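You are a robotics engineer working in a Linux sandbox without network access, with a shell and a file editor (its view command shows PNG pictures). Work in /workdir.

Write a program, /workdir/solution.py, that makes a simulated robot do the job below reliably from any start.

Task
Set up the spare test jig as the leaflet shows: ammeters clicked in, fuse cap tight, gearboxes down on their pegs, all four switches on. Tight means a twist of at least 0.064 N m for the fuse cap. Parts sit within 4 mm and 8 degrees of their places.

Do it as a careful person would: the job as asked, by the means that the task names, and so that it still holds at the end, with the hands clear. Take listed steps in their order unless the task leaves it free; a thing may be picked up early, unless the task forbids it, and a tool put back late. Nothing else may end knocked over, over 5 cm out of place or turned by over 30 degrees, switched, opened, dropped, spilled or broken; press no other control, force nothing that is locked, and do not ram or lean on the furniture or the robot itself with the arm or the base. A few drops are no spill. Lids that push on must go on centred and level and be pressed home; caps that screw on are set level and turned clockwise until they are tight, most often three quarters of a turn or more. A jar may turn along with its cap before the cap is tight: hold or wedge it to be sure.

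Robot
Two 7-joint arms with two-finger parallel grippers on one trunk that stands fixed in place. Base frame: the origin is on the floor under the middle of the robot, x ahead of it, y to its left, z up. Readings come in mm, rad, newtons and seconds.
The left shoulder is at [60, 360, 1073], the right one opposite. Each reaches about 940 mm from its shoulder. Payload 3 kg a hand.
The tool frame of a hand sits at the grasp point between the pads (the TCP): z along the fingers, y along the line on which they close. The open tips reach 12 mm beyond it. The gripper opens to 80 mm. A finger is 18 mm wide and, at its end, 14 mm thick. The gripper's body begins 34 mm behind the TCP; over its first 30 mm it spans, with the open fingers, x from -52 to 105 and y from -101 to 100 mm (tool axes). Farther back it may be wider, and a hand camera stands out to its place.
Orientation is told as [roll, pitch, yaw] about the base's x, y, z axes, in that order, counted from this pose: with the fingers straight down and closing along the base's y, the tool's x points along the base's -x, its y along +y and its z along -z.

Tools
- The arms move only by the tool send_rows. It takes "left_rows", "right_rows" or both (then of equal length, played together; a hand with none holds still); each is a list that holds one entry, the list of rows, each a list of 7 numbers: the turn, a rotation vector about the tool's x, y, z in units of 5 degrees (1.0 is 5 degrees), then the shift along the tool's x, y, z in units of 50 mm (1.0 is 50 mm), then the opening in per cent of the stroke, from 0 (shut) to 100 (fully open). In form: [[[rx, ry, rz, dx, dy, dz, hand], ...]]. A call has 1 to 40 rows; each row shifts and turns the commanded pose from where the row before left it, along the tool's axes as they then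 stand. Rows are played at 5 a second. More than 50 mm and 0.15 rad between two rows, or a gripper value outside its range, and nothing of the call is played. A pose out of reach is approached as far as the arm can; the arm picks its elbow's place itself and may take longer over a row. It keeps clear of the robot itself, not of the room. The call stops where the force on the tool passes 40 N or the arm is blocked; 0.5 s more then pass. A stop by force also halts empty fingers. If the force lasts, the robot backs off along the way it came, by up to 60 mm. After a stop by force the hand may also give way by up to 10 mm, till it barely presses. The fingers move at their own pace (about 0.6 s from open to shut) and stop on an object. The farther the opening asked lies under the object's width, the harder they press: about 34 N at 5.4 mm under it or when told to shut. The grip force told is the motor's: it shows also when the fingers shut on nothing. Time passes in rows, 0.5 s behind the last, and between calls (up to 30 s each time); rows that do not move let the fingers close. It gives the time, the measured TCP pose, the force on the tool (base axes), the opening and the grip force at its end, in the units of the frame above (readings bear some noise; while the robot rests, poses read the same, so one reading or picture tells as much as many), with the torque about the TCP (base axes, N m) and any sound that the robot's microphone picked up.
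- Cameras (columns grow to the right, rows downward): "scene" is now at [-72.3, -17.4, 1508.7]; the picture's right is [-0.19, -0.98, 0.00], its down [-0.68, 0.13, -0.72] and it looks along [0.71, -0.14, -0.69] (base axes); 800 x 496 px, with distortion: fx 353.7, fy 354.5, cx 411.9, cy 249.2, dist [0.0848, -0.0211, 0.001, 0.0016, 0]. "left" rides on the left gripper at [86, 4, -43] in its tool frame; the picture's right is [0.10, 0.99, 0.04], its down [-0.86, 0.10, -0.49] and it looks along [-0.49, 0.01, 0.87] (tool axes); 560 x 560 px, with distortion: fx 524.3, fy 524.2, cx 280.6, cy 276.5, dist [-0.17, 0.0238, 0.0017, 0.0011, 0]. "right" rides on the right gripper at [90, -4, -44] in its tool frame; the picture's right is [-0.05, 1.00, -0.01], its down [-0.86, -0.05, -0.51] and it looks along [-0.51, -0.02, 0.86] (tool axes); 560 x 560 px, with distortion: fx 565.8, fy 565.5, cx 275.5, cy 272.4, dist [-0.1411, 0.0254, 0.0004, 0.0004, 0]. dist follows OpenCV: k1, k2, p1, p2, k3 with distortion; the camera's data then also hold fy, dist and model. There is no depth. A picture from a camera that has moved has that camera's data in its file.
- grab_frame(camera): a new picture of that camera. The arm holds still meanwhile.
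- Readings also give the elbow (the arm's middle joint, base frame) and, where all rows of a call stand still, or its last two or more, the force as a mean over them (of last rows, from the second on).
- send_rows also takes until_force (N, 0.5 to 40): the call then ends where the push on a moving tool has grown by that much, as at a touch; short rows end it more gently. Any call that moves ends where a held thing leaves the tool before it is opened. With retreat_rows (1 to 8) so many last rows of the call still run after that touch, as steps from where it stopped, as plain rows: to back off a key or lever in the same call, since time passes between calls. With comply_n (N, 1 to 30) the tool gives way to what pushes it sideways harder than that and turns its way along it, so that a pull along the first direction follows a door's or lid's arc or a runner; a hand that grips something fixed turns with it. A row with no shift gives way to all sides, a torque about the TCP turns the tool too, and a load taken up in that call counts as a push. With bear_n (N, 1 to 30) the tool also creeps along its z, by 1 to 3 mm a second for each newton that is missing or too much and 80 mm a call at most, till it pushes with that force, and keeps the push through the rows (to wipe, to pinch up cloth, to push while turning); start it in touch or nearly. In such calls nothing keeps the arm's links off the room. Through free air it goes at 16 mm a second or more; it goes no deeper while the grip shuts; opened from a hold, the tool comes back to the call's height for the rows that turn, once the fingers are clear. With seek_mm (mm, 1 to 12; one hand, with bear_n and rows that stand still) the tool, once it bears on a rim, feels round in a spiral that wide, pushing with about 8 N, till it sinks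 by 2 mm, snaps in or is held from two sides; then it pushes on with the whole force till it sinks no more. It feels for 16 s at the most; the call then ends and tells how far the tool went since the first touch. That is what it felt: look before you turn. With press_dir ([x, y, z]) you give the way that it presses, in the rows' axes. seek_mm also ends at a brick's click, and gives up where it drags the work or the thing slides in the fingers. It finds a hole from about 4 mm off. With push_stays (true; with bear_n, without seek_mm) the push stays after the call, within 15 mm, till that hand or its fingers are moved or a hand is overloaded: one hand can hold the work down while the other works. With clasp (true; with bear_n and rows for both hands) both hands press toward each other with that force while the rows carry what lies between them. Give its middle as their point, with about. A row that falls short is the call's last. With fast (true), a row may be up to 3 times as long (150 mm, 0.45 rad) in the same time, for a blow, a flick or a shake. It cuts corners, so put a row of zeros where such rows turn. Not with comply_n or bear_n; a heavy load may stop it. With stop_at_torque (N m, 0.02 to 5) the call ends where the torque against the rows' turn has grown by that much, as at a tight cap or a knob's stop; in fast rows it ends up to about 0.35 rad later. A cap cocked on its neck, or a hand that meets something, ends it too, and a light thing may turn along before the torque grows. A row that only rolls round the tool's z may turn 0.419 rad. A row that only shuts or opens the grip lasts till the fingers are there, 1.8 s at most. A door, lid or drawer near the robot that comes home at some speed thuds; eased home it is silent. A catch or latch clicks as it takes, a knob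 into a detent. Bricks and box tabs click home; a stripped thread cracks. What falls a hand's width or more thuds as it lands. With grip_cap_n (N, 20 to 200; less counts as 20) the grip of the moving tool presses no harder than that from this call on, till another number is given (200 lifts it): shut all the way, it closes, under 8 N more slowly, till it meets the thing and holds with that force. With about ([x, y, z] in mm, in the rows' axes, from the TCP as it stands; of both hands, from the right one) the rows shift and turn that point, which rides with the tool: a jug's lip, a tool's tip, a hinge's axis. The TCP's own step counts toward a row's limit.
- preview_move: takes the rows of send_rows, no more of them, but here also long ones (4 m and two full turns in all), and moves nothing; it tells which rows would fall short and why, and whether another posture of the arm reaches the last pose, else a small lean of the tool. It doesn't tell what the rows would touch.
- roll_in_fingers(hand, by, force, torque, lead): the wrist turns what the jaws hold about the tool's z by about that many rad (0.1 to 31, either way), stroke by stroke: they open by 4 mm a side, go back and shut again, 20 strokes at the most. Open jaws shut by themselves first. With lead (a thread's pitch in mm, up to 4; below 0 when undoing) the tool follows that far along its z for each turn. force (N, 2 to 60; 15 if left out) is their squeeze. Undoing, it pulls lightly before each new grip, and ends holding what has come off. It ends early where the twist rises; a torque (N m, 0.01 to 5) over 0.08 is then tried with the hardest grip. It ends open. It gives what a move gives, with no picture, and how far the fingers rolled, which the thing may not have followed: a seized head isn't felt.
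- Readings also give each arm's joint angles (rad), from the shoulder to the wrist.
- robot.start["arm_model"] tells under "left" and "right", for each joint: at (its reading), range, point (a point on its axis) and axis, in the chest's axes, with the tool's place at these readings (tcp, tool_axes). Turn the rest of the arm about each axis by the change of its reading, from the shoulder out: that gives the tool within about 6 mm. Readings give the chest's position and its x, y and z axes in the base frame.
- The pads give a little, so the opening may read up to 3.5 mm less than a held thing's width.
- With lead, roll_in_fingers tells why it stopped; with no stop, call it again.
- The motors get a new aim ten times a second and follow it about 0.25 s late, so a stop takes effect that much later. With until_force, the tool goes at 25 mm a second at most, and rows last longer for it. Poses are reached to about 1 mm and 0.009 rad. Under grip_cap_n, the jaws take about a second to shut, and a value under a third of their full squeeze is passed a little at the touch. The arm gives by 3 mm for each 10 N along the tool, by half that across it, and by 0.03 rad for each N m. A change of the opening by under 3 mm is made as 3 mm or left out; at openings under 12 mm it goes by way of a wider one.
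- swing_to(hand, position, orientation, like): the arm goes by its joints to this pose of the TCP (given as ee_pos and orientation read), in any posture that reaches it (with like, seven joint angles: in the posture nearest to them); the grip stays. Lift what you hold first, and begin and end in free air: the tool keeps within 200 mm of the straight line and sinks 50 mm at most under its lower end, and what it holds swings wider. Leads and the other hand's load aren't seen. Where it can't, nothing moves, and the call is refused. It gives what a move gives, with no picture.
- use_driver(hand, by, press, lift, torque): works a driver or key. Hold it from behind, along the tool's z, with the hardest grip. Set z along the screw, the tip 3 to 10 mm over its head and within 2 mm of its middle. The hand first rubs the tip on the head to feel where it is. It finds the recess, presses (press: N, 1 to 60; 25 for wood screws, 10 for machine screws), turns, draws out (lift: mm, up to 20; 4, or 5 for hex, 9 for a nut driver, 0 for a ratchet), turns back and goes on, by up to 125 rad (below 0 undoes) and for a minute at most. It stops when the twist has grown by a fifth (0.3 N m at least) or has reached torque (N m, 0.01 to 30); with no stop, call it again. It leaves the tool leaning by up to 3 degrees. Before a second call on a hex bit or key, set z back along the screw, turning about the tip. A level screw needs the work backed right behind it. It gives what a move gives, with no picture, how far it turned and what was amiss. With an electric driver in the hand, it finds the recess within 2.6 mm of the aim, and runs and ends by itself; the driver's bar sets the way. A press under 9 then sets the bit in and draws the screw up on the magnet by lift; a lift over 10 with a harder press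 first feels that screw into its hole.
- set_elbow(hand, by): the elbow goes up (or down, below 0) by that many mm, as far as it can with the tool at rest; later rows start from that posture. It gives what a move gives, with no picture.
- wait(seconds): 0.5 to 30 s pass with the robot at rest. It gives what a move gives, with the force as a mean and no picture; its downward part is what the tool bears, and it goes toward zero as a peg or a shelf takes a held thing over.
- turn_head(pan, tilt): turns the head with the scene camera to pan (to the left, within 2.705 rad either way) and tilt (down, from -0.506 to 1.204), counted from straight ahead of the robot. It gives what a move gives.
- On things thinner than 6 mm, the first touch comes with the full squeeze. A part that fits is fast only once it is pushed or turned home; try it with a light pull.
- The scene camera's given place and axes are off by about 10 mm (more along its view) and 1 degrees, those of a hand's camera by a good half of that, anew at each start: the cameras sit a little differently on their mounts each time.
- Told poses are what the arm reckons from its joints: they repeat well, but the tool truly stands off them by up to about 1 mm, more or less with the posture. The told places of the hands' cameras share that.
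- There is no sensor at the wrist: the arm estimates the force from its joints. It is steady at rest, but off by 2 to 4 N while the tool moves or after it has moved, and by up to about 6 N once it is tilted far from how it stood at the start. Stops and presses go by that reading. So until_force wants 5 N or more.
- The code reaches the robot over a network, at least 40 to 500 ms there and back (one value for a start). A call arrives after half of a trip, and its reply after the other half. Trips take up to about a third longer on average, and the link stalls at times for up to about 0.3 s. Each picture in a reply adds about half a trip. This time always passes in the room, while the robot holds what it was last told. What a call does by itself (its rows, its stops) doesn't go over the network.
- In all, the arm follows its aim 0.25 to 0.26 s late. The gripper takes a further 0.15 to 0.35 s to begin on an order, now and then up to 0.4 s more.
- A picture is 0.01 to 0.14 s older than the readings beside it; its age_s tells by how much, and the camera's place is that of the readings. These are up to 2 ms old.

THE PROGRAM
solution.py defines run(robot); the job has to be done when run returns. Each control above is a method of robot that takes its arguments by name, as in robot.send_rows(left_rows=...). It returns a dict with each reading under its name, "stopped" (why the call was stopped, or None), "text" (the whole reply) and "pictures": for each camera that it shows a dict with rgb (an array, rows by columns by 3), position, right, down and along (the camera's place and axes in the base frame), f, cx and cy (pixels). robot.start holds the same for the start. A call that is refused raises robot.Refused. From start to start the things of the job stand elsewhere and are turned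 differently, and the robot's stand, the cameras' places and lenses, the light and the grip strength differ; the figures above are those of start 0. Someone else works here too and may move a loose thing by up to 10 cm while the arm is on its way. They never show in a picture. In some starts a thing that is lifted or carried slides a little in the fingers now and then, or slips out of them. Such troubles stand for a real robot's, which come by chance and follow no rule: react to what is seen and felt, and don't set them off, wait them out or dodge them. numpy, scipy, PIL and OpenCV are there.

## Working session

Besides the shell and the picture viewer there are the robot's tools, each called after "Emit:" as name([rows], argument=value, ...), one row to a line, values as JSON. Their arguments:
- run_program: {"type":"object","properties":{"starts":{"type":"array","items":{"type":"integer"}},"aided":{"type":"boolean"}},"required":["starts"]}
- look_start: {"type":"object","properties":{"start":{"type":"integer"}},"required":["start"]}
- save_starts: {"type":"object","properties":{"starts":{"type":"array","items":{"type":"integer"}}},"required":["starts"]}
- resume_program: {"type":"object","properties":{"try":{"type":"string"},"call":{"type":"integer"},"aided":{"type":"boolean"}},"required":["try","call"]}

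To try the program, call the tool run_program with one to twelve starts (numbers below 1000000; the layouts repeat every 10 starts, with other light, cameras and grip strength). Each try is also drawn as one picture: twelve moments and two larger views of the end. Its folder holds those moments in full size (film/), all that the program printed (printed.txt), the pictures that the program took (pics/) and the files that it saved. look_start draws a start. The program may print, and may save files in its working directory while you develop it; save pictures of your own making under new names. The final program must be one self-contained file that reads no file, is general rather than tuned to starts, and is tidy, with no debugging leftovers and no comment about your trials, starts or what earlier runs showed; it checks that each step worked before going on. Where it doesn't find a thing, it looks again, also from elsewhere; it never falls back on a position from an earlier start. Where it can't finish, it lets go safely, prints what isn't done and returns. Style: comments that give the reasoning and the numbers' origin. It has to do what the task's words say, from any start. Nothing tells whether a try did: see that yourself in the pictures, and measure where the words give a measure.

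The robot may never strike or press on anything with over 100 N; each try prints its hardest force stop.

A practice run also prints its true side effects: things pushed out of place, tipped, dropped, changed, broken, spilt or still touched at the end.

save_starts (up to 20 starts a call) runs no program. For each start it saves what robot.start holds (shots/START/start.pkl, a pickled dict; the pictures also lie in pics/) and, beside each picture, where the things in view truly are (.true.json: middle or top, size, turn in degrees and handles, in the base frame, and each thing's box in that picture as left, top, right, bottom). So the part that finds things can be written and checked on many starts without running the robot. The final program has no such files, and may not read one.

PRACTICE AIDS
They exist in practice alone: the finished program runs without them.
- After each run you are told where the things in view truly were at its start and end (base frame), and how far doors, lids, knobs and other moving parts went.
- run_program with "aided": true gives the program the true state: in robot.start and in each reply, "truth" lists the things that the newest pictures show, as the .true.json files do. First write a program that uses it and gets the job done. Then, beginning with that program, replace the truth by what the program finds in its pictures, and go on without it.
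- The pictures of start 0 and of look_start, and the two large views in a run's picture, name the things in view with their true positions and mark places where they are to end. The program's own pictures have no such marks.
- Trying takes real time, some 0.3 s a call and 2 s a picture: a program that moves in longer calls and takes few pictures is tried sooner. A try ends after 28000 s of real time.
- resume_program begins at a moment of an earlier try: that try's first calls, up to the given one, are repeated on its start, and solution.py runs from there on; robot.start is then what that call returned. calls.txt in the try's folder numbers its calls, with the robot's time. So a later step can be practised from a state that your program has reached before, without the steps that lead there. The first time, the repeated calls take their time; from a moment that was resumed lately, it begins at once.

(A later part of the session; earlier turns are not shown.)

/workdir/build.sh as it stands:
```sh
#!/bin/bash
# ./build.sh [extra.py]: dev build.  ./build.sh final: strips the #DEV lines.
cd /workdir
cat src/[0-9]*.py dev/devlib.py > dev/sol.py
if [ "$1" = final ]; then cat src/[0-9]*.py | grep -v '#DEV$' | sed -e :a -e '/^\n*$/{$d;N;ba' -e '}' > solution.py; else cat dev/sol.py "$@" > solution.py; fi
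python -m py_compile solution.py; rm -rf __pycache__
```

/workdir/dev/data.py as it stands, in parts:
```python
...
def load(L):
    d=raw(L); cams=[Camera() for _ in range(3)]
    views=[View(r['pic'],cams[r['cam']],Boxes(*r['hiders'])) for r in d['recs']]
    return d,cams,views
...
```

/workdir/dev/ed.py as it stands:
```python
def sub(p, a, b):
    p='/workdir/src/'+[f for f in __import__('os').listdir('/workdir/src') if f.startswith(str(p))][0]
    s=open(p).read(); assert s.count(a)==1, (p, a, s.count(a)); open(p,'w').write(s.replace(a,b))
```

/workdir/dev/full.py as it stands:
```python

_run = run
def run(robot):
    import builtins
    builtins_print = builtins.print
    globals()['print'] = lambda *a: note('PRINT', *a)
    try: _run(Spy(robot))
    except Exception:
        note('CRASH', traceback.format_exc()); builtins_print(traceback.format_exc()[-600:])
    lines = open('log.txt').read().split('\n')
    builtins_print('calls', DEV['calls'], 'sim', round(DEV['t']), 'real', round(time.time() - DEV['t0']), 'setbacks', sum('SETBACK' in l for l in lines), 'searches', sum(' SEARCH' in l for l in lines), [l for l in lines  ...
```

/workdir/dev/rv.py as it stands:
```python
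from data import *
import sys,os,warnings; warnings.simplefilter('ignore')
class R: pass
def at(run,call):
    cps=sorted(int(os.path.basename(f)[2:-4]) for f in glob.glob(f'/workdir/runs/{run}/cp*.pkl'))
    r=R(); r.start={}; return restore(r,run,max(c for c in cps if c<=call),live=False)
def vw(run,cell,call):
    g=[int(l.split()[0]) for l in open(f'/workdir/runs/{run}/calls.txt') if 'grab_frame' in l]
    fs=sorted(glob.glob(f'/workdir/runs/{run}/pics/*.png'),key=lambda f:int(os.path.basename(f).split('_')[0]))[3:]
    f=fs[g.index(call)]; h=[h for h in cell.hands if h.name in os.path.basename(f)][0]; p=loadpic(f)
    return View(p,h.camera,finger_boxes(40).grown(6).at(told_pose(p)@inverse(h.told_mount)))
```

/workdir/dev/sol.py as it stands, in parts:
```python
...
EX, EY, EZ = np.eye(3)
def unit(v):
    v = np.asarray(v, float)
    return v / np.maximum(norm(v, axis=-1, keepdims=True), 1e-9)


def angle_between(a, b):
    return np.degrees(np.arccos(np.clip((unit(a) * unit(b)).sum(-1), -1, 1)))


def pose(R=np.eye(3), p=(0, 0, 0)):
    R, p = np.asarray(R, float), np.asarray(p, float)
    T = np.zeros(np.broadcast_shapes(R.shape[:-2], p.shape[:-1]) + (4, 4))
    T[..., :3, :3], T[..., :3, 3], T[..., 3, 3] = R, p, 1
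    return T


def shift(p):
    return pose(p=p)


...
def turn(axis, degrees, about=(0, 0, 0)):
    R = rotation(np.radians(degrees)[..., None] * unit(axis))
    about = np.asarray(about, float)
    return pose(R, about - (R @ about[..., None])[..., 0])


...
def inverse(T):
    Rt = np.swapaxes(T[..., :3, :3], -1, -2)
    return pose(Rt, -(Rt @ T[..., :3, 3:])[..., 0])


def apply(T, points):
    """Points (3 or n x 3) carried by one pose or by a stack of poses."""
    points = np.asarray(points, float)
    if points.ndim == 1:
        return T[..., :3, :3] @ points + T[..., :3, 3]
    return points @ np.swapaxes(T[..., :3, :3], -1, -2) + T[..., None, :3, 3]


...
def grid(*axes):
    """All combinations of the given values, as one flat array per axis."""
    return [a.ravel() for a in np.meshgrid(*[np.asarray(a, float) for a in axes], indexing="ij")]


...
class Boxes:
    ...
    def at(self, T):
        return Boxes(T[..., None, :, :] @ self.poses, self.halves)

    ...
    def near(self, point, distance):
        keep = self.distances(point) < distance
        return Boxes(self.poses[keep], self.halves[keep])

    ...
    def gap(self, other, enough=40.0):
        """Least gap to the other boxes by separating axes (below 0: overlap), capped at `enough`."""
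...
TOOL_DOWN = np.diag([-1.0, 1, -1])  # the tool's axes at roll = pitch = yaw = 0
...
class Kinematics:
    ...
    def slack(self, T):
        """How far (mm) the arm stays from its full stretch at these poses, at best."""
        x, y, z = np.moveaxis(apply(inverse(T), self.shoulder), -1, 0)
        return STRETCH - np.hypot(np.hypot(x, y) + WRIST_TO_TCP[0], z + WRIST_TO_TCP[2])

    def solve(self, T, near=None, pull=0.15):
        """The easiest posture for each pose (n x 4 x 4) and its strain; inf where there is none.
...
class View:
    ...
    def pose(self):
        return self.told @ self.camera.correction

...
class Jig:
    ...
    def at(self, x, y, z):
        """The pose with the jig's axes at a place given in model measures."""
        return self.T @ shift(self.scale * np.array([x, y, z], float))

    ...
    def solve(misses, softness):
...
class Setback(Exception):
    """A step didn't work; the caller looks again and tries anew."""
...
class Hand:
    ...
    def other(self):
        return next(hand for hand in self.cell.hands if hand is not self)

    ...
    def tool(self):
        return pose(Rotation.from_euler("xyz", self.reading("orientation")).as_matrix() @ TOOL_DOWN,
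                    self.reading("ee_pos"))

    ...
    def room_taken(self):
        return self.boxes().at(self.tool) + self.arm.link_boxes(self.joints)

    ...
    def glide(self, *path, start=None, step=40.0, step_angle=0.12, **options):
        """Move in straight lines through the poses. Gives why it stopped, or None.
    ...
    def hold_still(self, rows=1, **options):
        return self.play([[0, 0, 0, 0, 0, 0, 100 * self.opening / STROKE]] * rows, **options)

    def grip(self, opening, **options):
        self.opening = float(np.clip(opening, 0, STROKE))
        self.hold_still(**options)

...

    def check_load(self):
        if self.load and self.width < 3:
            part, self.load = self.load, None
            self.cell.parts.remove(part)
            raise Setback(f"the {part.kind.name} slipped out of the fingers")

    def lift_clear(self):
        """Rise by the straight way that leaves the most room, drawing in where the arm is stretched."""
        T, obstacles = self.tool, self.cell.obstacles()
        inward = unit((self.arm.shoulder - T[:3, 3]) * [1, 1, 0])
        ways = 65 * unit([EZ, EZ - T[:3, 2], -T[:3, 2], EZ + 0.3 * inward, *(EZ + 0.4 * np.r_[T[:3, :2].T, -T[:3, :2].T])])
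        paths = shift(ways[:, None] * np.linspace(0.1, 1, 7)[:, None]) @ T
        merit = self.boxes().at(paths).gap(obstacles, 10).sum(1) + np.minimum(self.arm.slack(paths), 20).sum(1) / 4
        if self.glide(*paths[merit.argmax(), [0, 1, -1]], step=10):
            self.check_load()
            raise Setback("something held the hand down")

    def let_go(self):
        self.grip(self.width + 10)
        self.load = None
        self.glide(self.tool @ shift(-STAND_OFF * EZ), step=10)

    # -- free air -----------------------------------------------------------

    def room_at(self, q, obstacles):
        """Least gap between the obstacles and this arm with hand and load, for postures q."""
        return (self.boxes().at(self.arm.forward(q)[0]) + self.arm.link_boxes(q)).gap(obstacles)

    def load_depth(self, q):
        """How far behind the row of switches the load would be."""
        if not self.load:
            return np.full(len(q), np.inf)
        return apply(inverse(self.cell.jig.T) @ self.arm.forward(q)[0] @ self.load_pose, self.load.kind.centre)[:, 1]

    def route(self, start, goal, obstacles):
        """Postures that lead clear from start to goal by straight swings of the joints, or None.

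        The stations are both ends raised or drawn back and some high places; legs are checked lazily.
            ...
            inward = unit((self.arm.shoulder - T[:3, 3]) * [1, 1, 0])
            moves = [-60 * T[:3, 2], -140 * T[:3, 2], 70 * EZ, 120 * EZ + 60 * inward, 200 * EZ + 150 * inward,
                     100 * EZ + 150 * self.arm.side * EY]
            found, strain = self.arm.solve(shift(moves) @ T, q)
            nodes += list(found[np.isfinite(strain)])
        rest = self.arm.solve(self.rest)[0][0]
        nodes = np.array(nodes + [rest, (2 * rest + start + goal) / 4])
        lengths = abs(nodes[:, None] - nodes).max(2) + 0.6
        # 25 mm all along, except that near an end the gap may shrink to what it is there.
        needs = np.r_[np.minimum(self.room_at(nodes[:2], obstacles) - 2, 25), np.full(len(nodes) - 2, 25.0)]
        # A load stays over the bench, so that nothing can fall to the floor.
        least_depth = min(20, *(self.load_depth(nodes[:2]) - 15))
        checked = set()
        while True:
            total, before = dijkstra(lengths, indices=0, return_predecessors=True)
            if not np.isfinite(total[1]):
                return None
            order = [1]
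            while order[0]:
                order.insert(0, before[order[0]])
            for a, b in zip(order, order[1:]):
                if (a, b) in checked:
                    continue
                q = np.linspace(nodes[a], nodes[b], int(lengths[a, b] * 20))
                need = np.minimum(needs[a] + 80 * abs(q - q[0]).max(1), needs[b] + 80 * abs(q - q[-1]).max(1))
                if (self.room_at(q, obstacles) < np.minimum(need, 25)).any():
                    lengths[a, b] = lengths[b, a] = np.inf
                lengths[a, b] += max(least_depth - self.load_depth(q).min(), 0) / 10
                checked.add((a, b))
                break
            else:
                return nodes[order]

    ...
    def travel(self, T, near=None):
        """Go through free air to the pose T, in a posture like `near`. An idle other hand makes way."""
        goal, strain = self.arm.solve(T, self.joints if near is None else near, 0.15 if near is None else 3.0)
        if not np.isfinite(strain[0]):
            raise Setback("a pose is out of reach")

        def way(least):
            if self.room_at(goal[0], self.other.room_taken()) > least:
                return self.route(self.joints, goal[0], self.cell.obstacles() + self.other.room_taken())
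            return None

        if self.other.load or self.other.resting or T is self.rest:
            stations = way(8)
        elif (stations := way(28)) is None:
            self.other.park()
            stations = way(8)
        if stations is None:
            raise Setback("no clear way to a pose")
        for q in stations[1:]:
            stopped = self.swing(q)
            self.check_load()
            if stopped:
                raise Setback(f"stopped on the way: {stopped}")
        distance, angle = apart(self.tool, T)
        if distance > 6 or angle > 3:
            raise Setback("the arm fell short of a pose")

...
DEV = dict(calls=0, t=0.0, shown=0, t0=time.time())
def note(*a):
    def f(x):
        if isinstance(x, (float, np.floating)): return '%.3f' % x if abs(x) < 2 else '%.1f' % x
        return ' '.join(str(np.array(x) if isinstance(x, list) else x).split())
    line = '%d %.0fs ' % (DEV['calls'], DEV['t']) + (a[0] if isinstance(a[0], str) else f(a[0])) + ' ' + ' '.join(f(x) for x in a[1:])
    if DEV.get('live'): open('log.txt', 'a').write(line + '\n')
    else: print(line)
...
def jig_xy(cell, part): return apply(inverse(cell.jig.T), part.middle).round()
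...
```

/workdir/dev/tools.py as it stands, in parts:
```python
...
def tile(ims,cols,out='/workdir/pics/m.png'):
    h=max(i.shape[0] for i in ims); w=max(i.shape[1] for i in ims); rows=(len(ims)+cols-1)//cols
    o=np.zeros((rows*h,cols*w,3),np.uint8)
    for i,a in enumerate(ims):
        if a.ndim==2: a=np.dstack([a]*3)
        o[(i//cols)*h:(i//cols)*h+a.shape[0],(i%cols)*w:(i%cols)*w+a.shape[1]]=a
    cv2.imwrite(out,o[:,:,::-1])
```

```bash
cd /workdir && cat src/47_kinds.py
```

```text
# ---------------------------------------------------------------------------
# The three kinds of part: how each lies, is held and is seated.
# ---------------------------------------------------------------------------

class Grasps:
    """Tool poses in a part's axes, with the part's width there and a cost for a poor hold.

    `entries` are the poses at which the fingers shut; a part that lies askew between them then
    turns flat to the pads, which gives `poses`.
    """

    def __init__(self, poses, widths, costs, openings=None, entries=None):
        self.poses, self.widths, self.costs = poses, widths, costs
        self.openings = np.minimum(widths + 10, STROKE) if openings is None else openings
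        self.entries = poses if entries is None else entries

    def __len__(self):
        return len(self.poses)

    def __getitem__(self, index):
        return Grasps(*(field[index] for field in (self.poses, self.widths, self.costs, self.openings, self.entries)))

    def spun(self, spins):
        grasps = self[np.tile(np.arange(len(self)), len(spins))]
        grasps.poses = grasps.entries = np.repeat(spins, len(self), 0) @ grasps.poses
        return grasps


class Kind:
    """What the subclasses give, in model measures:

    spans: boxes round the part.  level: the height at which it shows best from above.
    rests: its usual ways to lie.  stands: the ways to put it down.
    twin_turns: turns under which it looks much the same.
    holds: rows of closing axis, width, grasp point and cost; each is taken from all round that axis.
    skews: how far askew (degrees about the tool's x and z) a makeshift grasp may be.
    least_cover: the least area of it that each pad must meet.  push_line: x and y of its pins' middle.
    hover: how high over its seat it clears the jig.
    sure_enough: the rating from which a fit is believed; chance fits to shadows stay under it.
    """

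    spins = np.eye(4)[None]  # turns that leave the part as it is
    passable = True  # big enough for two hands at once
    roll = 0  # how far (mm) it may roll when it is let go

    def __init__(self, scale):
        self.scale, self.rng = scale, np.random.default_rng(0)
        self.shape = Shape(self.solids(), scale, 2.5)
        self.boxes = Boxes.spanning(self.spans, scale)
        corners = np.concatenate([corners for _, corners in self.shape.solids])
        self.hull = corners[ConvexHull(corners).vertices]
        self.centre = (corners.min(0) + corners.max(0)) / 2
        self.size = np.ptp(corners, axis=0).max() / 2
        self.marks = np.stack(grid(*zip(corners.min(0), corners.max(0))), 1)
        self.twins = [turn(axis, degrees, np.multiply(about, scale)) for axis, degrees, about in self.twin_turns]
        self.sketches = Sketches(self.shape, self.centre, 0.2 * self.size + 1)
        self.skin = Shape([("black", block(*span)) for span in self.spans], scale, 50).skin(self.size ** 2 / 130)
        self.grasps = self.all_grasps()

    def all_grasps(self):
        angles, rolls = grid(np.arange(0, 360, 10), (0, 180))
        poses = [shift(np.multiply(point, self.scale)) @ turn(axis, angles) @ frame(np.roll(axis, 1), np.roll(axis, 2))
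                 @ turn(EZ, rolls) for axis, _, point, _ in self.holds]
        widths, costs = (np.repeat([hold[k] for hold in self.holds], len(angles)) for k in (1, 3))
        grasps = Grasps(np.concatenate(poses), widths * self.scale, costs)
        camera = CAMERA_CASE.at(USUAL_MOUNT).grown(4)
        room = (HAND_BODY + camera).at(grasps.poses).gap(self.boxes) - 2
        for back in (0, 15, 30):
            room = np.minimum(room, finger_boxes(grasps.openings).at(grasps.poses @ shift(-back * EZ)).gap(self.boxes))
        return grasps[room > 1]

    def makeshifts(self, T, tightness):
        """Grasps for a part at T that lies in a tight or far place: askew, with the tips only, barely open.

        They grow out of the neat ones by rounds of random changes, in which the best of each lives on.
        tightness(tool poses, openings) is the cost for a lack of room round the hand.
        """
        neat = self.grasps.spun(self.spins)
        stems = self.rng.choice(np.nonzero((T @ neat.poses)[:, 2, 2] < -0.3)[0], 9000)
        # A change is a slide along the tool's axes, a turn about them, and an opening beyond the width.
        skew_x, skew_z = np.radians(self.skews)
        low, high = np.array([(-6, 6), (-10, 10), (-14, 2), (-skew_x, skew_x), (-0.1, 0.1), (-skew_z, skew_z), (2, 26)]).T
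        changes = self.rng.uniform(low, high, (len(stems), 7))
        changes[:, [1, 3, 5, 6]] *= self.rng.uniform(0.2, 1, (len(stems), 1))

        def cost_of(stems, changes):
            grasps, flaws = self.changed(neat[stems], changes)
            return grasps.costs + 4 * flaws + 3 * (flaws > 0) + tightness(T @ grasps.entries, grasps.openings)

        stems, changes = evolve(self.rng, stems, changes, low, high, cost_of)
        grasps, flaws = self.changed(neat[stems], changes)
        return grasps[flaws == 0]

    def changed(self, neat, changes):
        """Changed grasps, and by how much (about mm) each falls short of being usable on this part."""
        poses = nudged(neat.poses, changes[:, :6] * [1, 0, 1, 0, 1, 0])
        entries = nudged(poses, changes[:, :6] * [0, 1, 0, 1, 0, 1])
        openings = np.minimum(neat.widths + changes[:, 6], STROKE)
        clearance = finger_boxes(openings).at(entries).gap(self.boxes, 5)
        cover = np.minimum(self.cover(poses, entries, neat.widths), self.cover(poses, poses, neat.widths))
        costs = (neat.costs + 1 + 5 * ((changes[:, [3, 5]] / np.radians(self.skews)) ** 2).sum(1)
                 + 8 * self.least_cover / (cover + 0.2 * self.least_cover) + 4 / np.maximum(clearance, 1))
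        flaws = [1.7 - clearance, 1 - finger_boxes(openings, TIP_TRACK).at(entries).gap(self.boxes, 1), 4 - 4 * cover / self.least_cover,
                 3 - HAND_BODY.at(entries).gap(self.boxes, 3), -2 - finger_boxes(neat.widths).at(poses).gap(self.boxes, 0)]
        return Grasps(poses, neat.widths, costs, openings, entries), np.maximum(flaws, 0).sum(0)

    def cover(self, poses, entries, widths):
        """The area of the part's faces that the poorer of the two pads meets as the fingers shut."""
        spots = apply(inverse(poses) @ entries, PAD_SPOTS)
        closing = (inverse(poses) @ entries)[:, None, :3, 1]
        areas = []
        for side in (1, -1):
            met = spots + closing * (side * (widths[:, None, None] / 2 - 1.6) - spots[..., 1:2]) / closing[..., 1:2]
            areas.append(self.boxes.contain(apply(poses, met)).mean(1) * PAD_AREA)
        return np.minimum(*areas)

    def ways_down(self, grasps):
        """Ways to put the part on a floor at z = 0: how it then lies, and by grasp the tool's pose and a cost.

        Where the hand has no room at a proper stand, the part is let go tilted, or just over the floor.
        """
        angles = np.array([0, 15, -15, 30, -30, 50, -50, 75, -75])
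        tilts = np.r_[turn(EX, angles), turn(EY, angles)]
        stands = (self.stands[:, None] @ self.spins).reshape(-1, 4, 4)
        released = (tilts[:, None] @ stands).reshape(-1, 4, 4)
        released[:, 2, 3] -= self.lowest(released)
        tools = released[:, None] @ grasps.poses
        drops = np.maximum(2 - np.minimum(finger_boxes(grasps.openings).lowest(tools), USUAL_BODY.lowest(tools) - 6), 0)
        tools[..., 2, 3] += drops
        costs = (np.repeat(np.tile(angles, 2), len(stands))[:, None] ** 2 / 150 + drops + drops ** 2 / 4
                 + np.maximum(angle_between(tools[..., :3, 2], -EZ) - 30, 0) ** 2 / 100)
        return np.tile(released[:len(stands)], (len(tilts), 1, 1)), tools, costs

    def awkwardness(self, grasps):
        """A push into the seat twists the part in the fingers the more, the farther they are off its line."""
        return norm(grasps.poses[:, :2, 3] - np.multiply(self.push_line, self.scale), axis=1) / 6

    def lowest(self, T):
        return (T[..., 2, :3] @ self.hull.T).min(-1) + T[..., 2, 3]

    def difference(self, A, B):
        """How far (mm) the part's corners lie apart between two poses, on average."""
        return norm(apply(A, self.marks) - apply(B, self.marks), axis=-1).mean(-1)


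class Ammeter(Kind):
    name, solids, level, sure_enough = "ammeter", staticmethod(ammeter_solids), 26, 0.57
    spans = [(-32, 32, -14.6, 13.4, 0, 58.2), (-11.5, 11.5, -2, 2, -13.7, 0)]
    rests, stands = turn(EX, [90, 90, 90, -90, -90, 0]), turn(EX, [90, -90])
    twin_turns = [(EY, degrees, (0, 0, 28)) for degrees in (90, 180, 270)]
    holds = ([(EX, 64, (0, y, z), abs(y) / 12) for y in (-14, -6, -0.5, 5, 12) for z in (11, 22, 34, 46)]
             + [(EY, 28, (x, -0.6, z), 0.3 + abs(x) / 30) for x in (-20, 0, 20) for z in (11, 28, 44, 52)]
             + [(EZ, 58.2, (x, y, 29.1), 1) for x in (-23, 23) for y in (-6, 5)]
             + [(EZ, 58.2, (x, y, 29.1), 2) for x in (-20, 0, 20) for y in (-15.5, 15.5)])
    skews, least_cover, push_line, hover = (22, 20), 35, (0, 0), 18

    @staticmethod
    def seats(jig):
        return [jig.at(x, SOCKET_Y, SOCKET_TOP + 0.7) for x in BAYS]

    @staticmethod
    def evidence(view):
        """Black from behind; from the front colourless and full of print."""
        bright = view.look[..., 0]
        busy = cv2.blur(np.minimum(abs(bright - cv2.blur(bright, (7, 7))), 0.05), (21, 21))
        return np.maximum(darkness(view.look), np.minimum(ramp(busy, 0.008, 0.024), -yellowness(view.look)))


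class Cap(Kind):
    name, solids, level, sure_enough = "fuse cap", staticmethod(cap_solids), 14, 0.62
    spans = [(-10.3, 10.3, -2, 2, 0, 14.7), (-2, 2, -10.3, 10.3, 0, 14.7), (-8, 8, -8, 8, 0, 14.6),
             (-5, 5, -5, 5, -7.9, 0), (-2.4, 2.4, -2.4, 2.4, -22.3, -7.9)]
    rests, stands = turn(EX, [90, 90, 70, 180]), turn(EX, [90])
    twin_turns = [(axis, degrees, (0, 0, 7)) for axis in (EX, EY) for degrees in (90, -90)] + [(EX, 180, (0, 0, 7))]
    holds = ([(EX, 20.7, (0, y, z), cost + abs(z - 9) / 6) for y, cost in ((0, 0), (4.5, 0.5), (7, 1.5))
              for z in (-2.5, 3, 9, 15)]
             + [(EZ, 37, (0, y, -3.8), 2) for y in (0, 4)])
    spins = turn(EZ, np.arange(0, 360, 10))
    skews, least_cover, push_line, hover, passable, roll = (25, 30), 17, (0, 0), 26, False, 35

    def __init__(self, scale):
        super().__init__(scale)
        self.marks *= EZ  # it is round: only its axis counts

    @staticmethod
    def seats(jig):
        return [jig.at(*NECK, NECK_TOP + 4.8)]  # on the thread's start; two turns take it 3 deeper

    @staticmethod
    def evidence(view):
        return darkness(view.look)


class Gearbox(Kind):
    name, solids, level, sure_enough = "gearbox", staticmethod(gearbox_solids), 45, 0.5
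    spans = [(-13.1, 13.1, -8.3, 47, 0, 35), (-14, 14, -8.3, 54.2, 35, 66), (-13.6, 13.6, -26, 34, 66, 76),
             (-13.6, 13.6, 34, 50, 66, 73.2), (-17.4, 12, -26, -8.3, 2, 66), (-17.4, 12, -38, -26, 7.2, 71.6),
             (-17.4, 12, -54.4, -38, 15, 63), (12, 22.6, -28.7, -6.5, 50.5, 66.5), (14, 21.8, -6.5, 11.8, 51.5, 69.7)]
    rests, stands = turn(EY, [0, 0, 0, 0, 90, -90]), turn(EY, [0, 0, -90])
    twin_turns = [(EZ, 180, (0, 0, 0))]
    holds = ([(EX, 28, (0, y, z), cost) for y, z, cost in ((27, 54, 0), (27, 61, 0.3), (38, 48, 0.7), (40, 58, 1))]
             + [(EX, 26.2, (0, y, z), 0.5) for y, z in ((34, 24), (32, 13), (8, 13))]
             + [(EX, 29.4, (-2.7, y, z), 3) for y, z in ((-42, 50), (-41, 38), (-34, 28))]
             + [(EX, 27.2, (0, -17, 79), 3)]
             + [(EZ, 64.4, (x, -37, 39.4), 5) for x in (-8, 8)]
             + [(EZ, 73.2, (x, 47, 36.6), 4) for x in (-8, 8)]
             + [(EZ, 16, (28, -18.5, 58.5), 5), (EY, 40.5, (28.5, -8.4, 58.5), 6)])
    skews, least_cover, push_line, hover = (38, 40), 60, (0, 16), 40

    @staticmethod
    def seats(jig):
        return [jig.at(x, PEGS_Y[0] + 0.6, 70.2) for x in BAYS]

    @staticmethod
    def evidence(view):
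        return yellowness(view.look)


class Part:
    def __init__(self, kind, T):
        self.kind, self.T = kind, T
        self.seat = None  # the number of its seat, once it is in
        self.failed_tools = []  # tool poses at which picking it up didn't work
        self.tries = 0  # how often it has been fetched
        self.handlings = 0  # handovers and tries at a seat since it last lay on the bench

    def grudge(self, tools):
        """A cost for tool poses like those that failed, so that the next try differs."""
        return sum(10 * np.maximum(1 - distance / 30 - angle / 60, 0)
                   for distance, angle in (apart(tools, failed) for failed in self.failed_tools))

    @property
    def middle(self):
        return apply(self.T, self.kind.centre)
```

```bash
cd /workdir/dev && cat > e1.py <<'E'
from ed import sub
sub(50, '''    def check_load(self):
        if self.load and self.width < 3:
''', '''    def check_load(self):
        if self.load and "left the tool" in str(self.cell.readings.get("stopped")):
            self.hold_still(5)  # the fingers take a second to shut on nothing
        if self.load and self.width < 3:
''')
s = open('/workdir/src/50_hand.py').read()
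a, b = s.index('    def lift_clear(self):'), s.index('    def let_go(self):')
s = s[:a] + '''    def lift_clear(self):
        """Rise by the way that leaves the most room, drawing in where the arm is stretched.

        From under an overhang the hand first slips aside. A load that won't come free is let go where it lay.
        """
        T, boxes = self.tool, self.boxes()
        obstacles = (self.cell.obstacles() + self.other.room_taken()).near(T[:3, 3], 300)
        inward = unit((self.arm.shoulder - T[:3, 3]) * [1, 1, 0])
        rises = 65 * unit([EZ, EZ - T[:3, 2], -T[:3, 2], EZ + 0.3 * inward, *(EZ + 0.4 * np.r_[T[:3, :2].T, -T[:3, :2].T])])
        bearings, slopes, lengths = grid(np.arange(0, 360, 20), (0, 20, 45), (15, 35))
        slips = np.r_[[np.zeros(3)], apply(turn(EZ, bearings) @ turn(EY, -slopes), EX) * lengths[:, None]]
        slips, rises = np.repeat(slips, len(rises), 0), np.tile(rises, (len(slips), 1))
        ways = np.concatenate([np.linspace(0, slips, 5, axis=1), np.linspace(slips + rises / 10, slips + rises, 7, axis=1)], 1)
        paths = shift(ways) @ T
        gaps = boxes.at(paths).gap(obstacles, 10)
        # The boxes are coarse, so only an overlap beyond the one at the start counts as a snag.
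        costs = (30 * np.maximum(min(gaps[0, 0], 0) - gaps.min(1) - 1.5, 0) + 100 * slips.any(1) + norm(slips, axis=1)
                 - (gaps + np.minimum(self.arm.slack(paths), 20) / 4)[:, 5:].sum(1))
        for _ in range(4):
            k = costs.argmin()
            note("  lift", slips[k], rises[k], gaps[k], costs[k])  #DEV
            if not self.glide(*paths[k, [4, 5, 6, -1]], step=5, until_force=27):  # a plug holds with up to 25 N
                return
            self.check_load()
            self.glide(T, step=5, until_force=12)
            costs += 300 * np.maximum(1 - angle_between(ways[:, 5], ways[k, 5]) / 60, 0)
        if self.load:
            self.let_go()
        raise Setback("something held the hand down")

''' + s[b:]
open('/workdir/src/50_hand.py', 'w').write(s)
sub(50, '''        # 25 mm all along, except that near an end the gap may shrink to what it is there.
''', '''        # 25 mm all along, and 12 at a pinch; near an end the gap may shrink to what it is there.
''')
sub(50, '''                need = np.minimum(needs[a] + 80 * abs(q - q[0]).max(1), needs[b] + 80 * abs(q - q[-1]).max(1))
                if (self.room_at(q, obstacles) < np.minimum(need, 25)).any():
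                    lengths[a, b] = lengths[b, a] = np.inf
                lengths[a, b] += max(least_depth - self.load_depth(q).min(), 0) / 10
''', '''                room, from_ends = self.room_at(q, obstacles), abs(q - q[[0, -1], None]).max(2)
                wished, least = (np.minimum((needs[[a, b], None] + growth * from_ends).min(0), most)
                                 for growth, most in ((80, 25), (10, 12)))
                if (room < least).any():
                    lengths[a, b] = lengths[b, a] = np.inf
                lengths[a, b] += max((wished - room).max(), 0) + max(least_depth - self.load_depth(q).min(), 0) / 10
''')
sub(50, '''            stations = way(8)
        if stations is None:
            raise''', '''            stations = way(8)
        if stations is None and self.room_at(self.joints, self.cell.obstacles() + self.other.room_taken()) < 20:
            self.lift_clear()
            stations = way(8)
        if stations is None:
            raise''')
E
python e1.py && cd .. && ./build.sh dev/full.py && cd dev && cat > t_r2.py <<'E'
from rv import *
import sol, time
cell = at('033_start123', 360)
h = cell.carrier
J = inverse(cell.jig.T)
print('tool', apply(J, h.tool[:3,3]), 'part', apply(J, apply(h.tool@h.load_pose, h.load.kind.centre)), jig_xy(cell,h.load))
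def fake(*p, **k):
    print('glide', [ (J[:3,:3]@(x-h.tool)[:3,3]).round(1) for x in p]); return 'stop'
h.glide = fake; h.let_go=lambda:None
t=time.time()
try: h.lift_clear()
except Setback as e: print(e)
print(time.time()-t)
cell = at('033_start133', 56)
h = cell.carrier
ob = cell.obstacles() + h.other.room_taken()
for yaw in range(0,360,60):
    T = cell.jig.T@shift([537,150,90])@turn(EZ,yaw)@pose(TOOL_DOWN)
    g,s = h.arm.solve(T)
    r = h.route(h.joints, g[0], ob)
    print(yaw, s, None if r is None else [h.room_at(np.linspace(a,b,8),ob).round() for a,b in zip(r,r[1:])])
E
python t_r2.py
```

```text
tool [-143.46   85.55  119.82] part [-128.99   95.12  101.41] [-127.   95.   85.]
360 0s   lift [ 16.44 -28.48 11.97] [ 1.31 24.82 60.06] [-2.25 0.34 -1.12 -1.46 1.4 3.87 6.69 9.99 10. 10. 10. 10. ] 39.4
glide [array([27.3, 18.3, 12. ]), array([24.8, 18.3, 18. ]), array([21.1, 18.2, 27. ]), array([ 2.5, 18. , 72. ])]
glide [array([0., 0., 0.])]
360 0s   lift [-10.8 -9.06 5.13] [22.26 2.26 61.03] [-2.25 -3.16 -5.11 -2.93 -0.26 -4.4 -4.64 -1.83 5.59 10. 10. 10. ] 96.1
glide [array([  9.8, -10.2,   5.1]), array([ 9.4, -8. , 11.2]), array([ 8.8, -4.6, 20.4]), array([ 6. , 11.9, 66.2])]
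glide [array([0., 0., 0.])]
360 0s   lift [30.91 11.25 11.97] [22.26 2.26 61.03] [ -2.25 -6.1 -10.52 -7.86 -5.68 -2.07 3.34 8.75 10. 10. 10. 10. ] 253.3
glide [array([-13.3,  30.1,  12. ]), array([-13.7,  32.3,  18.1]), array([-14.3,  35.6,  27.2]), array([-17.1,  52.1,  73. ])]
glide [array([0., 0., 0.])]
360 0s   lift [-7.05 12.21 5.13] [-13.21 41. 48.68] [-2.25 -4.52 -7.36 -8.51 -8.79 -8.82 -8.85 -8.89 -8.9 -7.18 -6.77 -6.59] 290.5
glide [array([-11.7,  -7.9,   5.1]), array([-15.7,  -9.5,  10. ]), array([-21.7, -11.9,  17.3]), array([-51.7, -23.8,  53.8])]
glide [array([0., 0., 0.])]
something held the hand down
0.6816649436950684
0 [1.63] [array([10., 14., 25., 33., 40., 40., 40., 40.]), array([40., 40., 40., 40., 40., 40., 40., 40.]), array([40., 40., 40., 40., 40., 40., 40., 29.])]
60 [1.4] [array([10., 14., 25., 33., 40., 40., 40., 40.]), array([40., 40., 40., 40., 40., 40., 40., 40.]), array([40., 40., 40., 40., 40., 40., 40., 29.])]
120 [1.34] [array([10., 14., 25., 33., 40., 40., 40., 40.]), array([40., 40., 40., 40., 40., 40., 40., 40.]), array([40., 40., 40., 40., 40., 40., 40., 38.])]
180 [1.37] [array([10., 14., 25., 33., 40., 40., 40., 40.]), array([40., 40., 40., 40., 40., 29., 40., 40.])]
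240 [1.51] [array([10., 14., 25., 33., 40., 40., 40., 40.]), array([40., 40., 40., 40., 40., 40., 40., 40.]), array([40., 40., 40., 40., 40., 26., 40., 40.])]
300 [2.66] [array([10., 14., 25., 33., 40., 40., 40., 40.]), array([40., 40., 40., 40., 40., 40., 40., 40.]), array([40., 40., 40., 40., 40., 40., 38., 29.])]
```

```bash
cd /workdir && cat > dev/drops.py <<'E'

# dev stress test: the hand itself lets go of loads now and then, to practise the recovery
_swing = Hand.swing
_left = {'ammeter': 3, 'fuse cap': 2, 'gearbox': 3}
_rng = np.random.default_rng(int(time.time() * 1000) % 100000)
def swing(self, q, splits=3):
    if splits == 3 and self.load and not self.other.load and _left[self.load.kind.name] and _rng.random() < (0.5 if self.load.kind.roll else 0.25):
        _left[self.load.kind.name] -= 1
        _swing(self, self.joints + _rng.uniform(0.4, 1) * (q - self.joints), 2)
        note('TESTDROP', self.load.kind.name, apply(inverse(self.cell.jig.T) @ self.tool @ self.load_pose, self.load.kind.centre).round())
        self.grip(self.width + 10); self.hold_still(3); self.grip(0); self.hold_still(2)
        return 'test drop'
    return _swing(self, q, splits)
Hand.swing = swing
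E
./build.sh dev/drops.py dev/full.py
```

```text
(no output)
```

Emit:
run_program(starts=[4,5,6,8], aided=true)

```text
start 4: the program ran to its end; ended at 2019 s after 1018 calls; force stops 0; side effects: rj gearbox3 on the floor; rj gearbox3 was dropped, not set down; rj gearbox4 was dropped, not set down; rj meter2 was dropped, not set down; rj meter3 was dropped, not set down; picture: runs/034_start4/film.png
truly, at the start (base frame, mm): yellow gearbox middle [566.0, 461.0, 774.0], turned 83.0 degrees; yellow gearbox middle [578.0, 290.0, 780.0], turned -80.0 degrees; yellow gearbox middle [879.0, 330.0, 774.0], turned 145.0 degrees; yellow gearbox middle [613.0, 243.0, 778.0], turned -82.0 degrees; plug-in ammeter middle [847.0, -249.0, 756.0], turned 150.0 degrees; plug-in ammeter middle [738.0, -483.0, 750.0], turned 97.0 degrees; plug-in ammeter middle [596.0, -323.0, 747.0], turned -63.0 degrees; plug-in ammeter middle [866.0, -466.0, 753.0], turned -100.0 degrees; fuse cap middle [760.0, -382.0, 749.0], turned -16.0 degrees; spare jig fourth switch middle [591.0, -140.0, 801.0], turned to -0.0 degrees (shut 0.0, open 32.0); gearbox holder middle [662.0, 349.0, 738.0], turned -80.0 degrees; meter holder middle [788.0, -364.0, 748.0], turned -95.0 degrees
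truly, at the end (base frame, mm): yellow gearbox middle [681.0, 73.0, 850.0], turned -84.0 degrees; yellow gearbox middle [668.0, 180.0, 850.0], turned -83.0 degrees; yellow gearbox middle [578.0, 842.0, 13.0], turned -74.0 degrees; yellow gearbox middle [919.0, -292.0, 752.0], turned 76.0 degrees; plug-in ammeter middle [814.0, -126.0, 823.0], turned -83.0 degrees; plug-in ammeter middle [802.0, -19.0, 823.0], turned -83.0 degrees; plug-in ammeter middle [789.0, 88.0, 823.0], turned -83.0 degrees; plug-in ammeter middle [776.0, 195.0, 823.0], turned -82.0 degrees; fuse cap middle [618.0, -239.0, 804.0], turned 77.0 degrees
truly, parts that move: spare jig fourth switch turns from 0 (shut) to 32 (open) degrees: -0 at the start, -0 to -0 on the way, -0 at the end; spare jig first switch turns from 0 (shut) to 32 (open) degrees: -0 at the start, -0 to -0 on the way, -0 at the end; spare jig second switch turns from 0 (shut) to 32 (open) degrees: -0 at the start, -0 to -0 on the way, -0 at the end; spare jig third switch turns from 0 (shut) to 32 (open) degrees: -0 at the start, -0 to -0 on the way, -0 at the end
calls 1018 sim 2019 real 1866 setbacks 11 searches 9 ['1017 2002s PRINT Giving up: no way was found to seat every gearbox. Not done: setting the gearboxes on their pegs, checking the parts over, switching on.']

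start 5: the program ran to its end; ended at 1518 s after 635 calls; force stops 0; side effects: rj meter4 was dropped, not set down; rj meter3 was dropped, not set down; rj meter2 was dropped, not set down; picture: runs/034_start5/film.png
truly, at the start (base frame, mm): yellow gearbox middle [694.0, 229.0, 784.0], turned 8.0 degrees; yellow gearbox middle [640.0, 66.0, 784.0], turned 29.0 degrees; yellow gearbox middle [888.0, -63.0, 784.0], turned 115.0 degrees; yellow gearbox middle [844.0, 248.0, 784.0], turned 56.0 degrees; plug-in ammeter middle [832.0, -568.0, 764.0], turned -120.0 degrees; plug-in ammeter middle [762.0, -717.0, 764.0], turned 148.0 degrees; plug-in ammeter middle [655.0, -681.0, 768.0], turned 90.0 degrees; fuse cap middle [501.0, -585.0, 757.0], turned 7.0 degrees; spare jig first switch middle [620.0, -52.0, 807.0], turned to -0.0 degrees (shut 0.0, open 32.0); spare jig fourth switch middle [559.0, -324.0, 807.0], turned to -0.0 degrees (shut 0.0, open 32.0); spare jig second switch middle [600.0, -142.0, 807.0], turned to -0.0 degrees (shut 0.0, open 32.0); spare jig third switch middle [579.0, -233.0, 807.0], turned to -0.0 degrees (shut 0.0, open 32.0); gearbox holder middle [810.0, 106.0, 755.0], turned -97.0 degrees
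truly, at the end (base frame, mm): yellow gearbox middle [694.0, 229.0, 784.0], turned 8.0 degrees; yellow gearbox middle [640.0, 66.0, 784.0], turned 29.0 degrees; yellow gearbox middle [515.0, -696.0, 784.0], turned 10.0 degrees; yellow gearbox middle [844.0, 248.0, 784.0], turned 56.0 degrees; plug-in ammeter middle [786.0, -196.0, 827.0], turned -103.0 degrees; plug-in ammeter middle [765.0, -287.0, 827.0], turned -103.0 degrees; plug-in ammeter middle [744.0, -378.0, 827.0], turned -102.0 degrees; plug-in ammeter middle [984.0, 53.0, 761.0], turned 24.0 degrees; fuse cap middle [501.0, -585.0, 757.0], turned 7.0 degrees; spare jig fourth switch middle [559.0, -324.0, 807.0], turned to -0.0 degrees (shut 0.0, open 32.0)
truly, parts that move: spare jig first switch turns from 0 (shut) to 32 (open) degrees: -0 at the start, -0 to -0 on the way, -0 at the end; spare jig fourth switch turns from 0 (shut) to 32 (open) degrees: -0 at the start, -0 to -0 on the way, -0 at the end; spare jig second switch turns from 0 (shut) to 32 (open) degrees: -0 at the start, -0 to -0 on the way, -0 at the end; spare jig third switch turns from 0 (shut) to 32 (open) degrees: -0 at the start, -0 to -0 on the way, -0 at the end
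calls 634 sim 1518 real 1738 setbacks 21 searches 5 ['633 1513s PRINT Giving up: no way was found to seat every ammeter. Not done: clicking the ammeters in, screwing the fuse cap tight, setting the gearboxes on their pegs, checking the parts over, switching on.']

start 6: the program ran to its end; ended at 1668 s after 804 calls; force stops 0; side effects: none; picture: runs/034_start6/film.png
truly, at the start (base frame, mm): yellow gearbox middle [750.0, 416.0, 778.0], turned -8.0 degrees; yellow gearbox middle [663.0, 369.0, 771.0], turned 138.0 degrees; yellow gearbox middle [918.0, 421.0, 771.0], turned -101.0 degrees; yellow gearbox middle [710.0, 634.0, 771.0], turned 178.0 degrees; plug-in ammeter middle [788.0, -398.0, 747.0], turned -2.0 degrees; plug-in ammeter middle [641.0, -349.0, 747.0], turned 176.0 degrees; plug-in ammeter middle [930.0, -328.0, 751.0], turned -150.0 degrees; plug-in ammeter middle [664.0, -417.0, 747.0], turned 46.0 degrees; fuse cap middle [917.0, -252.0, 744.0], turned -2.0 degrees; spare jig second switch middle [627.0, 188.0, 794.0], turned to -0.0 degrees (shut 0.0, open 32.0); spare jig first switch middle [622.0, 281.0, 794.0], turned to -0.0 degrees (shut 0.0, open 32.0); spare jig third switch middle [632.0, 95.0, 794.0], turned to -0.0 degrees (shut 0.0, open 32.0); meter holder middle [784.0, -277.0, 748.0], turned -77.0 degrees; gearbox holder middle [725.0, 469.0, 742.0], turned -85.0 degrees
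truly, at the end (base frame, mm): yellow gearbox middle [750.0, 416.0, 778.0], turned -8.0 degrees; yellow gearbox middle [663.0, 369.0, 771.0], turned 138.0 degrees; yellow gearbox middle [918.0, 421.0, 771.0], turned -101.0 degrees; yellow gearbox middle [710.0, 634.0, 771.0], turned 178.0 degrees; plug-in ammeter middle [826.0, 93.0, 814.0], turned -88.0 degrees; plug-in ammeter middle [821.0, 187.0, 814.0], turned -87.0 degrees; plug-in ammeter middle [816.0, 280.0, 814.0], turned -86.0 degrees; plug-in ammeter middle [830.0, 0.0, 814.0], turned -87.0 degrees; fuse cap middle [657.0, -107.0, 794.0], turned -63.0 degrees
truly, parts that move: spare jig second switch turns from 0 (shut) to 32 (open) degrees: -0 at the start, -0 to -0 on the way, -0 at the end; spare jig first switch turns from 0 (shut) to 32 (open) degrees: -0 at the start, -0 to -0 on the way, -0 at the end; spare jig third switch turns from 0 (shut) to 32 (open) degrees: -0 at the start, -0 to -0 on the way, -0 at the end; spare jig fourth switch turns from 0 (shut) to 32 (open) degrees: -0 at the start, -0 to -0 on the way, -0 at the end
calls 802 sim 1668 real 1530 setbacks 7 searches 8 ['801 1648s PRINT Giving up: no way was found to seat every fuse cap. Not done: screwing the fuse cap tight, setting the gearboxes on their pegs, checking the parts over, switching on.']

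start 8: the program ran to its end; ended at 1689 s after 563 calls; force stops 0; side effects: none; picture: runs/034_start8/film.png
truly, at the start (base frame, mm): yellow gearbox middle [790.0, 478.0, 786.0], turned -85.0 degrees; yellow gearbox middle [700.0, 333.0, 786.0], turned 105.0 degrees; yellow gearbox middle [922.0, 461.0, 786.0], turned 18.0 degrees; yellow gearbox middle [940.0, 250.0, 786.0], turned -101.0 degrees; plug-in ammeter middle [678.0, -466.0, 759.0], turned 76.0 degrees; plug-in ammeter middle [664.0, -316.0, 777.0], turned -173.0 degrees; plug-in ammeter middle [791.0, -399.0, 765.0], turned 129.0 degrees; plug-in ammeter middle [876.0, -295.0, 763.0], turned 121.0 degrees; fuse cap middle [626.0, -444.0, 764.0], turned -115.0 degrees; spare jig first switch middle [682.0, 237.0, 813.0], turned to -0.0 degrees (shut 0.0, open 32.0); spare jig second switch middle [660.0, 131.0, 813.0], turned to -0.0 degrees (shut 0.0, open 32.0); meter holder middle [705.0, -338.0, 760.0], turned -103.0 degrees; spare jig third switch middle [638.0, 25.0, 813.0], turned to -0.0 degrees (shut 0.0, open 32.0)
truly, at the end (base frame, mm): yellow gearbox middle [790.0, 478.0, 786.0], turned -85.0 degrees; yellow gearbox middle [700.0, 333.0, 786.0], turned 105.0 degrees; yellow gearbox middle [922.0, 461.0, 786.0], turned 18.0 degrees; yellow gearbox middle [940.0, 250.0, 786.0], turned -101.0 degrees; plug-in ammeter middle [977.0, -37.0, 782.0], turned -81.0 degrees; plug-in ammeter middle [833.0, -139.0, 836.0], turned -102.0 degrees; plug-in ammeter middle [899.0, 179.0, 836.0], turned -101.0 degrees; plug-in ammeter middle [877.0, 73.0, 836.0], turned -101.0 degrees; fuse cap middle [626.0, -444.0, 764.0], turned -115.0 degrees
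truly, parts that move: spare jig first switch turns from 0 (shut) to 32 (open) degrees: -0 at the start, -0 to -0 on the way, -0 at the end; spare jig second switch turns from 0 (shut) to 32 (open) degrees: -0 at the start, -0 to -0 on the way, -0 at the end; spare jig third switch turns from 0 (shut) to 32 (open) degrees: -0 at the start, -0 to -0 on the way, -0 at the end; spare jig fourth switch turns from 0 (shut) to 32 (open) degrees: -0 at the start, -0 to -0 on the way, -0 at the end
calls 556 sim 1688 real 2307 setbacks 16 searches 5 ['555 1683s PRINT Giving up: no way was found to seat every ammeter. Not done: clicking the ammeters in, screwing the fuse cap tight, setting the gearboxes on their pegs, checking the parts over, switching on.']
```

```bash
cd /workdir; for s in 4 5 6 8; do echo "== $s"; grep -E "PICK|SHOVE|SETBACK|SEARCH|PUT DOWN| SEAT |TESTDROP" runs/034_start$s/log.txt | grep -v "slipped out" | sed -E 's/\[\[.*//' | cut -c1-90 | awk '{$2=""; print}' | tail -32; done
```

```text
== 4
287  SEAT ammeter 2 right [ 0.34 0.04 -0.94]
306  SEARCH
352  PICK ammeter [279. 192. 34.] right 9.6 4.1
371  SEAT ammeter 1 left [ 0.02 -0.17 -0.98]
395  PICK fuse cap [411. 136. 17.] right 21.2 5.8
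402  PUT DOWN [528.56 45.45 11.16] [-0.17 0.98 0. ] 17.3 [38.76 50. 23.59]
403  TESTDROP fuse cap [486. 84. 69.]
407  SEARCH
453  PICK fuse cap [488. 84. 11.] right 7.1 4.0
462  SEAT fuse cap 0 right [ 0.06 0.98 -0.17]
463  TESTDROP fuse cap [505. 81. 177.]
467  SEARCH
513  PICK fuse cap [564. 44. 11.] right 7.7 4.6
523  SEAT fuse cap 0 right [ 0.05 0.98 -0.18]
623  PICK gearbox [-229. 64. 47.] left 12.0 9.0
637  PICK gearbox [-281. 34. 50.] left 4.3 1.695
644  SEAT gearbox 0 left [ 0.01 0.01 -1. ]
667  PICK gearbox [-485. 39. 42.] left 4.8 2.0
676  SEAT gearbox 1 left [ 0.17 0.02 -0.98]
700  PICK gearbox [-284. 338. 42.] left 16.4 6.9
711  TESTDROP gearbox [-247. 179. 294.]
715  SEARCH
762  PICK gearbox [-231. 64. 45.] left 23.0 13.5
798  SEAT gearbox 2 left [ 0.18 0.01 -0.98]
800  TESTDROP gearbox [ 50. 76. 215.]
804  SEARCH
856  SEARCH
897  SEARCH
945  PICK gearbox [ 4. 40. 95.] left 7.8 2.2
969  SEAT gearbox 3 right [ 0.18 0.03 -0.98]
971  TESTDROP gearbox [291. 92. 269.]
975  SEARCH
== 5
135  TESTDROP ammeter [-108. 95. 306.]
145  PICK ammeter [403. 321. 16.] right 13.0 6.0
156  TESTDROP ammeter [-127. 181. 208.]
160  SEARCH
206  SETBACK no way to get at the ammeter
210  SHOVE ammeter [-178. 309. 13.] right 50.2 [-15.53 -57.96 0. ] True 80.0 [ 0.46 0.
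223  PICK ammeter [-119. 306. 13.] right 29.8 22.7
256  SEAT ammeter 3 right [ 0.17 -0.04 -0.98]
280  PICK ammeter [-102. 134. 63.] right 12.6 5.0
315  SEAT ammeter 2 right [ 0.04 0.18 -0.98]
338  PICK ammeter [205. 274. 13.] right 12.7 5.1
377  SEAT ammeter 1 right [ 0.03 0.17 -0.99]
403  SETBACK no way to get at the ammeter
407  SETBACK no way to get at the ammeter
411  SETBACK no way to get at the ammeter
415  SETBACK no way to get at the ammeter
415  SEARCH
462  SETBACK no way to get at the ammeter
466  SETBACK no way to get at the ammeter
470  SETBACK no way to get at the ammeter
474  SETBACK no way to get at the ammeter
474  SEARCH
521  SETBACK no way to get at the ammeter
525  SETBACK no way to get at the ammeter
529  SETBACK no way to get at the ammeter
533  SETBACK no way to get at the ammeter
533  SEARCH
580  SETBACK no way to get at the ammeter
584  SETBACK no way to get at the ammeter
588  SETBACK no way to get at the ammeter
592  SETBACK no way to get at the ammeter
592  SEARCH
== 6
79  PICK ammeter [478. -16. 12.] right 7.5 2.8
91  TESTDROP ammeter [ 36. 90. 264.]
99  PICK ammeter [536. 127. 13.] right 8.9 4.2
118  SEAT ammeter 0 left [ 0.5 0.02 -0.87]
119  TESTDROP ammeter [-134. 60. 229.]
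128  PICK ammeter [473. 273. 16.] right 15.0 10.3
151  SEAT ammeter 0 left [ 0.34 0.02 -0.94]
168  SEARCH
215  PICK ammeter [ -7. 121. 62.] left 21.7 13.5
230  PUT DOWN [309.67 42.99 24.77] [ 0. -0.97 -0.26] 31.7 [12.52 12.52 12.52]
248  PICK ammeter [-91. 112. 62.] left 21.8 12.4
264  SETBACK the ammeter has slid too far for this handover
300  SEAT ammeter 3 right [ 0.49 0.02 -0.87]
326  PICK ammeter [303. 30. 13.] right 9.2 3.6
348  SEAT ammeter 1 left [ 0.34 0.02 -0.94]
367  SEARCH
409  SEARCH
456  PICK ammeter [-76. 32. 62.] left 15.8 6.7
498  SEAT ammeter 2 left [ 0.34 0.02 -0.94]
505  SETBACK the ammeter has slid too far in the fingers
520  SEAT ammeter 2 right [ 0.64 0.03 -0.77]
547  PICK fuse cap [397. 265. 9.] right 37.7 22.3
555  PUT DOWN [303.62 70.59 9.65] [0.64 0.77 0. ] 18.3 [25.98 26.65 25.31]
556  TESTDROP fuse cap [302. 86. 60.]
560  SEARCH
607  PICK fuse cap [242. 70. 9.] right 12.4 7.3
616  SEAT fuse cap 0 right [1. 0.05 0. ]
618  TESTDROP fuse cap [239. 12. 127.]
622  SEARCH
665  SEARCH
718  SEARCH
759  SEARCH
== 8
49  PICK ammeter [371. 93. 33.] right 10.6 2.7
82  SEAT ammeter 3 right [ 0.49 -0.1 -0.86]
85  TESTDROP ammeter [361. 187. 242.]
93  PICK ammeter [514. 136. 14.] right 10.6 4.2
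102  TESTDROP ammeter [236. 94. 192.]
110  PICK ammeter [439. 248. 21.] right 9.6 3.1
133  SEAT ammeter 0 left [ 0.49 -0.1 -0.87]
160  PICK ammeter [306. 296. 19.] right 12.2 5.4
183  SEAT ammeter 1 left [ 0.49 -0.1 -0.86]
206  SEARCH
253  PICK ammeter [348. 186. 51.] right 10.2 2.2
269  SETBACK the ammeter has slid too far for this handover
269  SEAT ammeter 3 right [ 0.14 0.62 -0.77]
293  PICK ammeter [263. 106. 17.] right 19.5 9.4
331  SEAT ammeter 2 right [ 0.49 -0.1 -0.87]
334  TESTDROP ammeter [ 53. 222. 169.]
338  SEARCH
385  SETBACK no way to get at the ammeter
389  SETBACK no way to get at the ammeter
393  SETBACK no way to get at the ammeter
397  SETBACK no way to get at the ammeter
397  SEARCH
443  SETBACK no way to get at the ammeter
447  SETBACK no way to get at the ammeter
451  SETBACK no way to get at the ammeter
455  SETBACK no way to get at the ammeter
455  SEARCH
501  SETBACK no way to get at the ammeter
505  SETBACK no way to get at the ammeter
509  SETBACK no way to get at the ammeter
513  SETBACK no way to get at the ammeter
513  SEARCH
```

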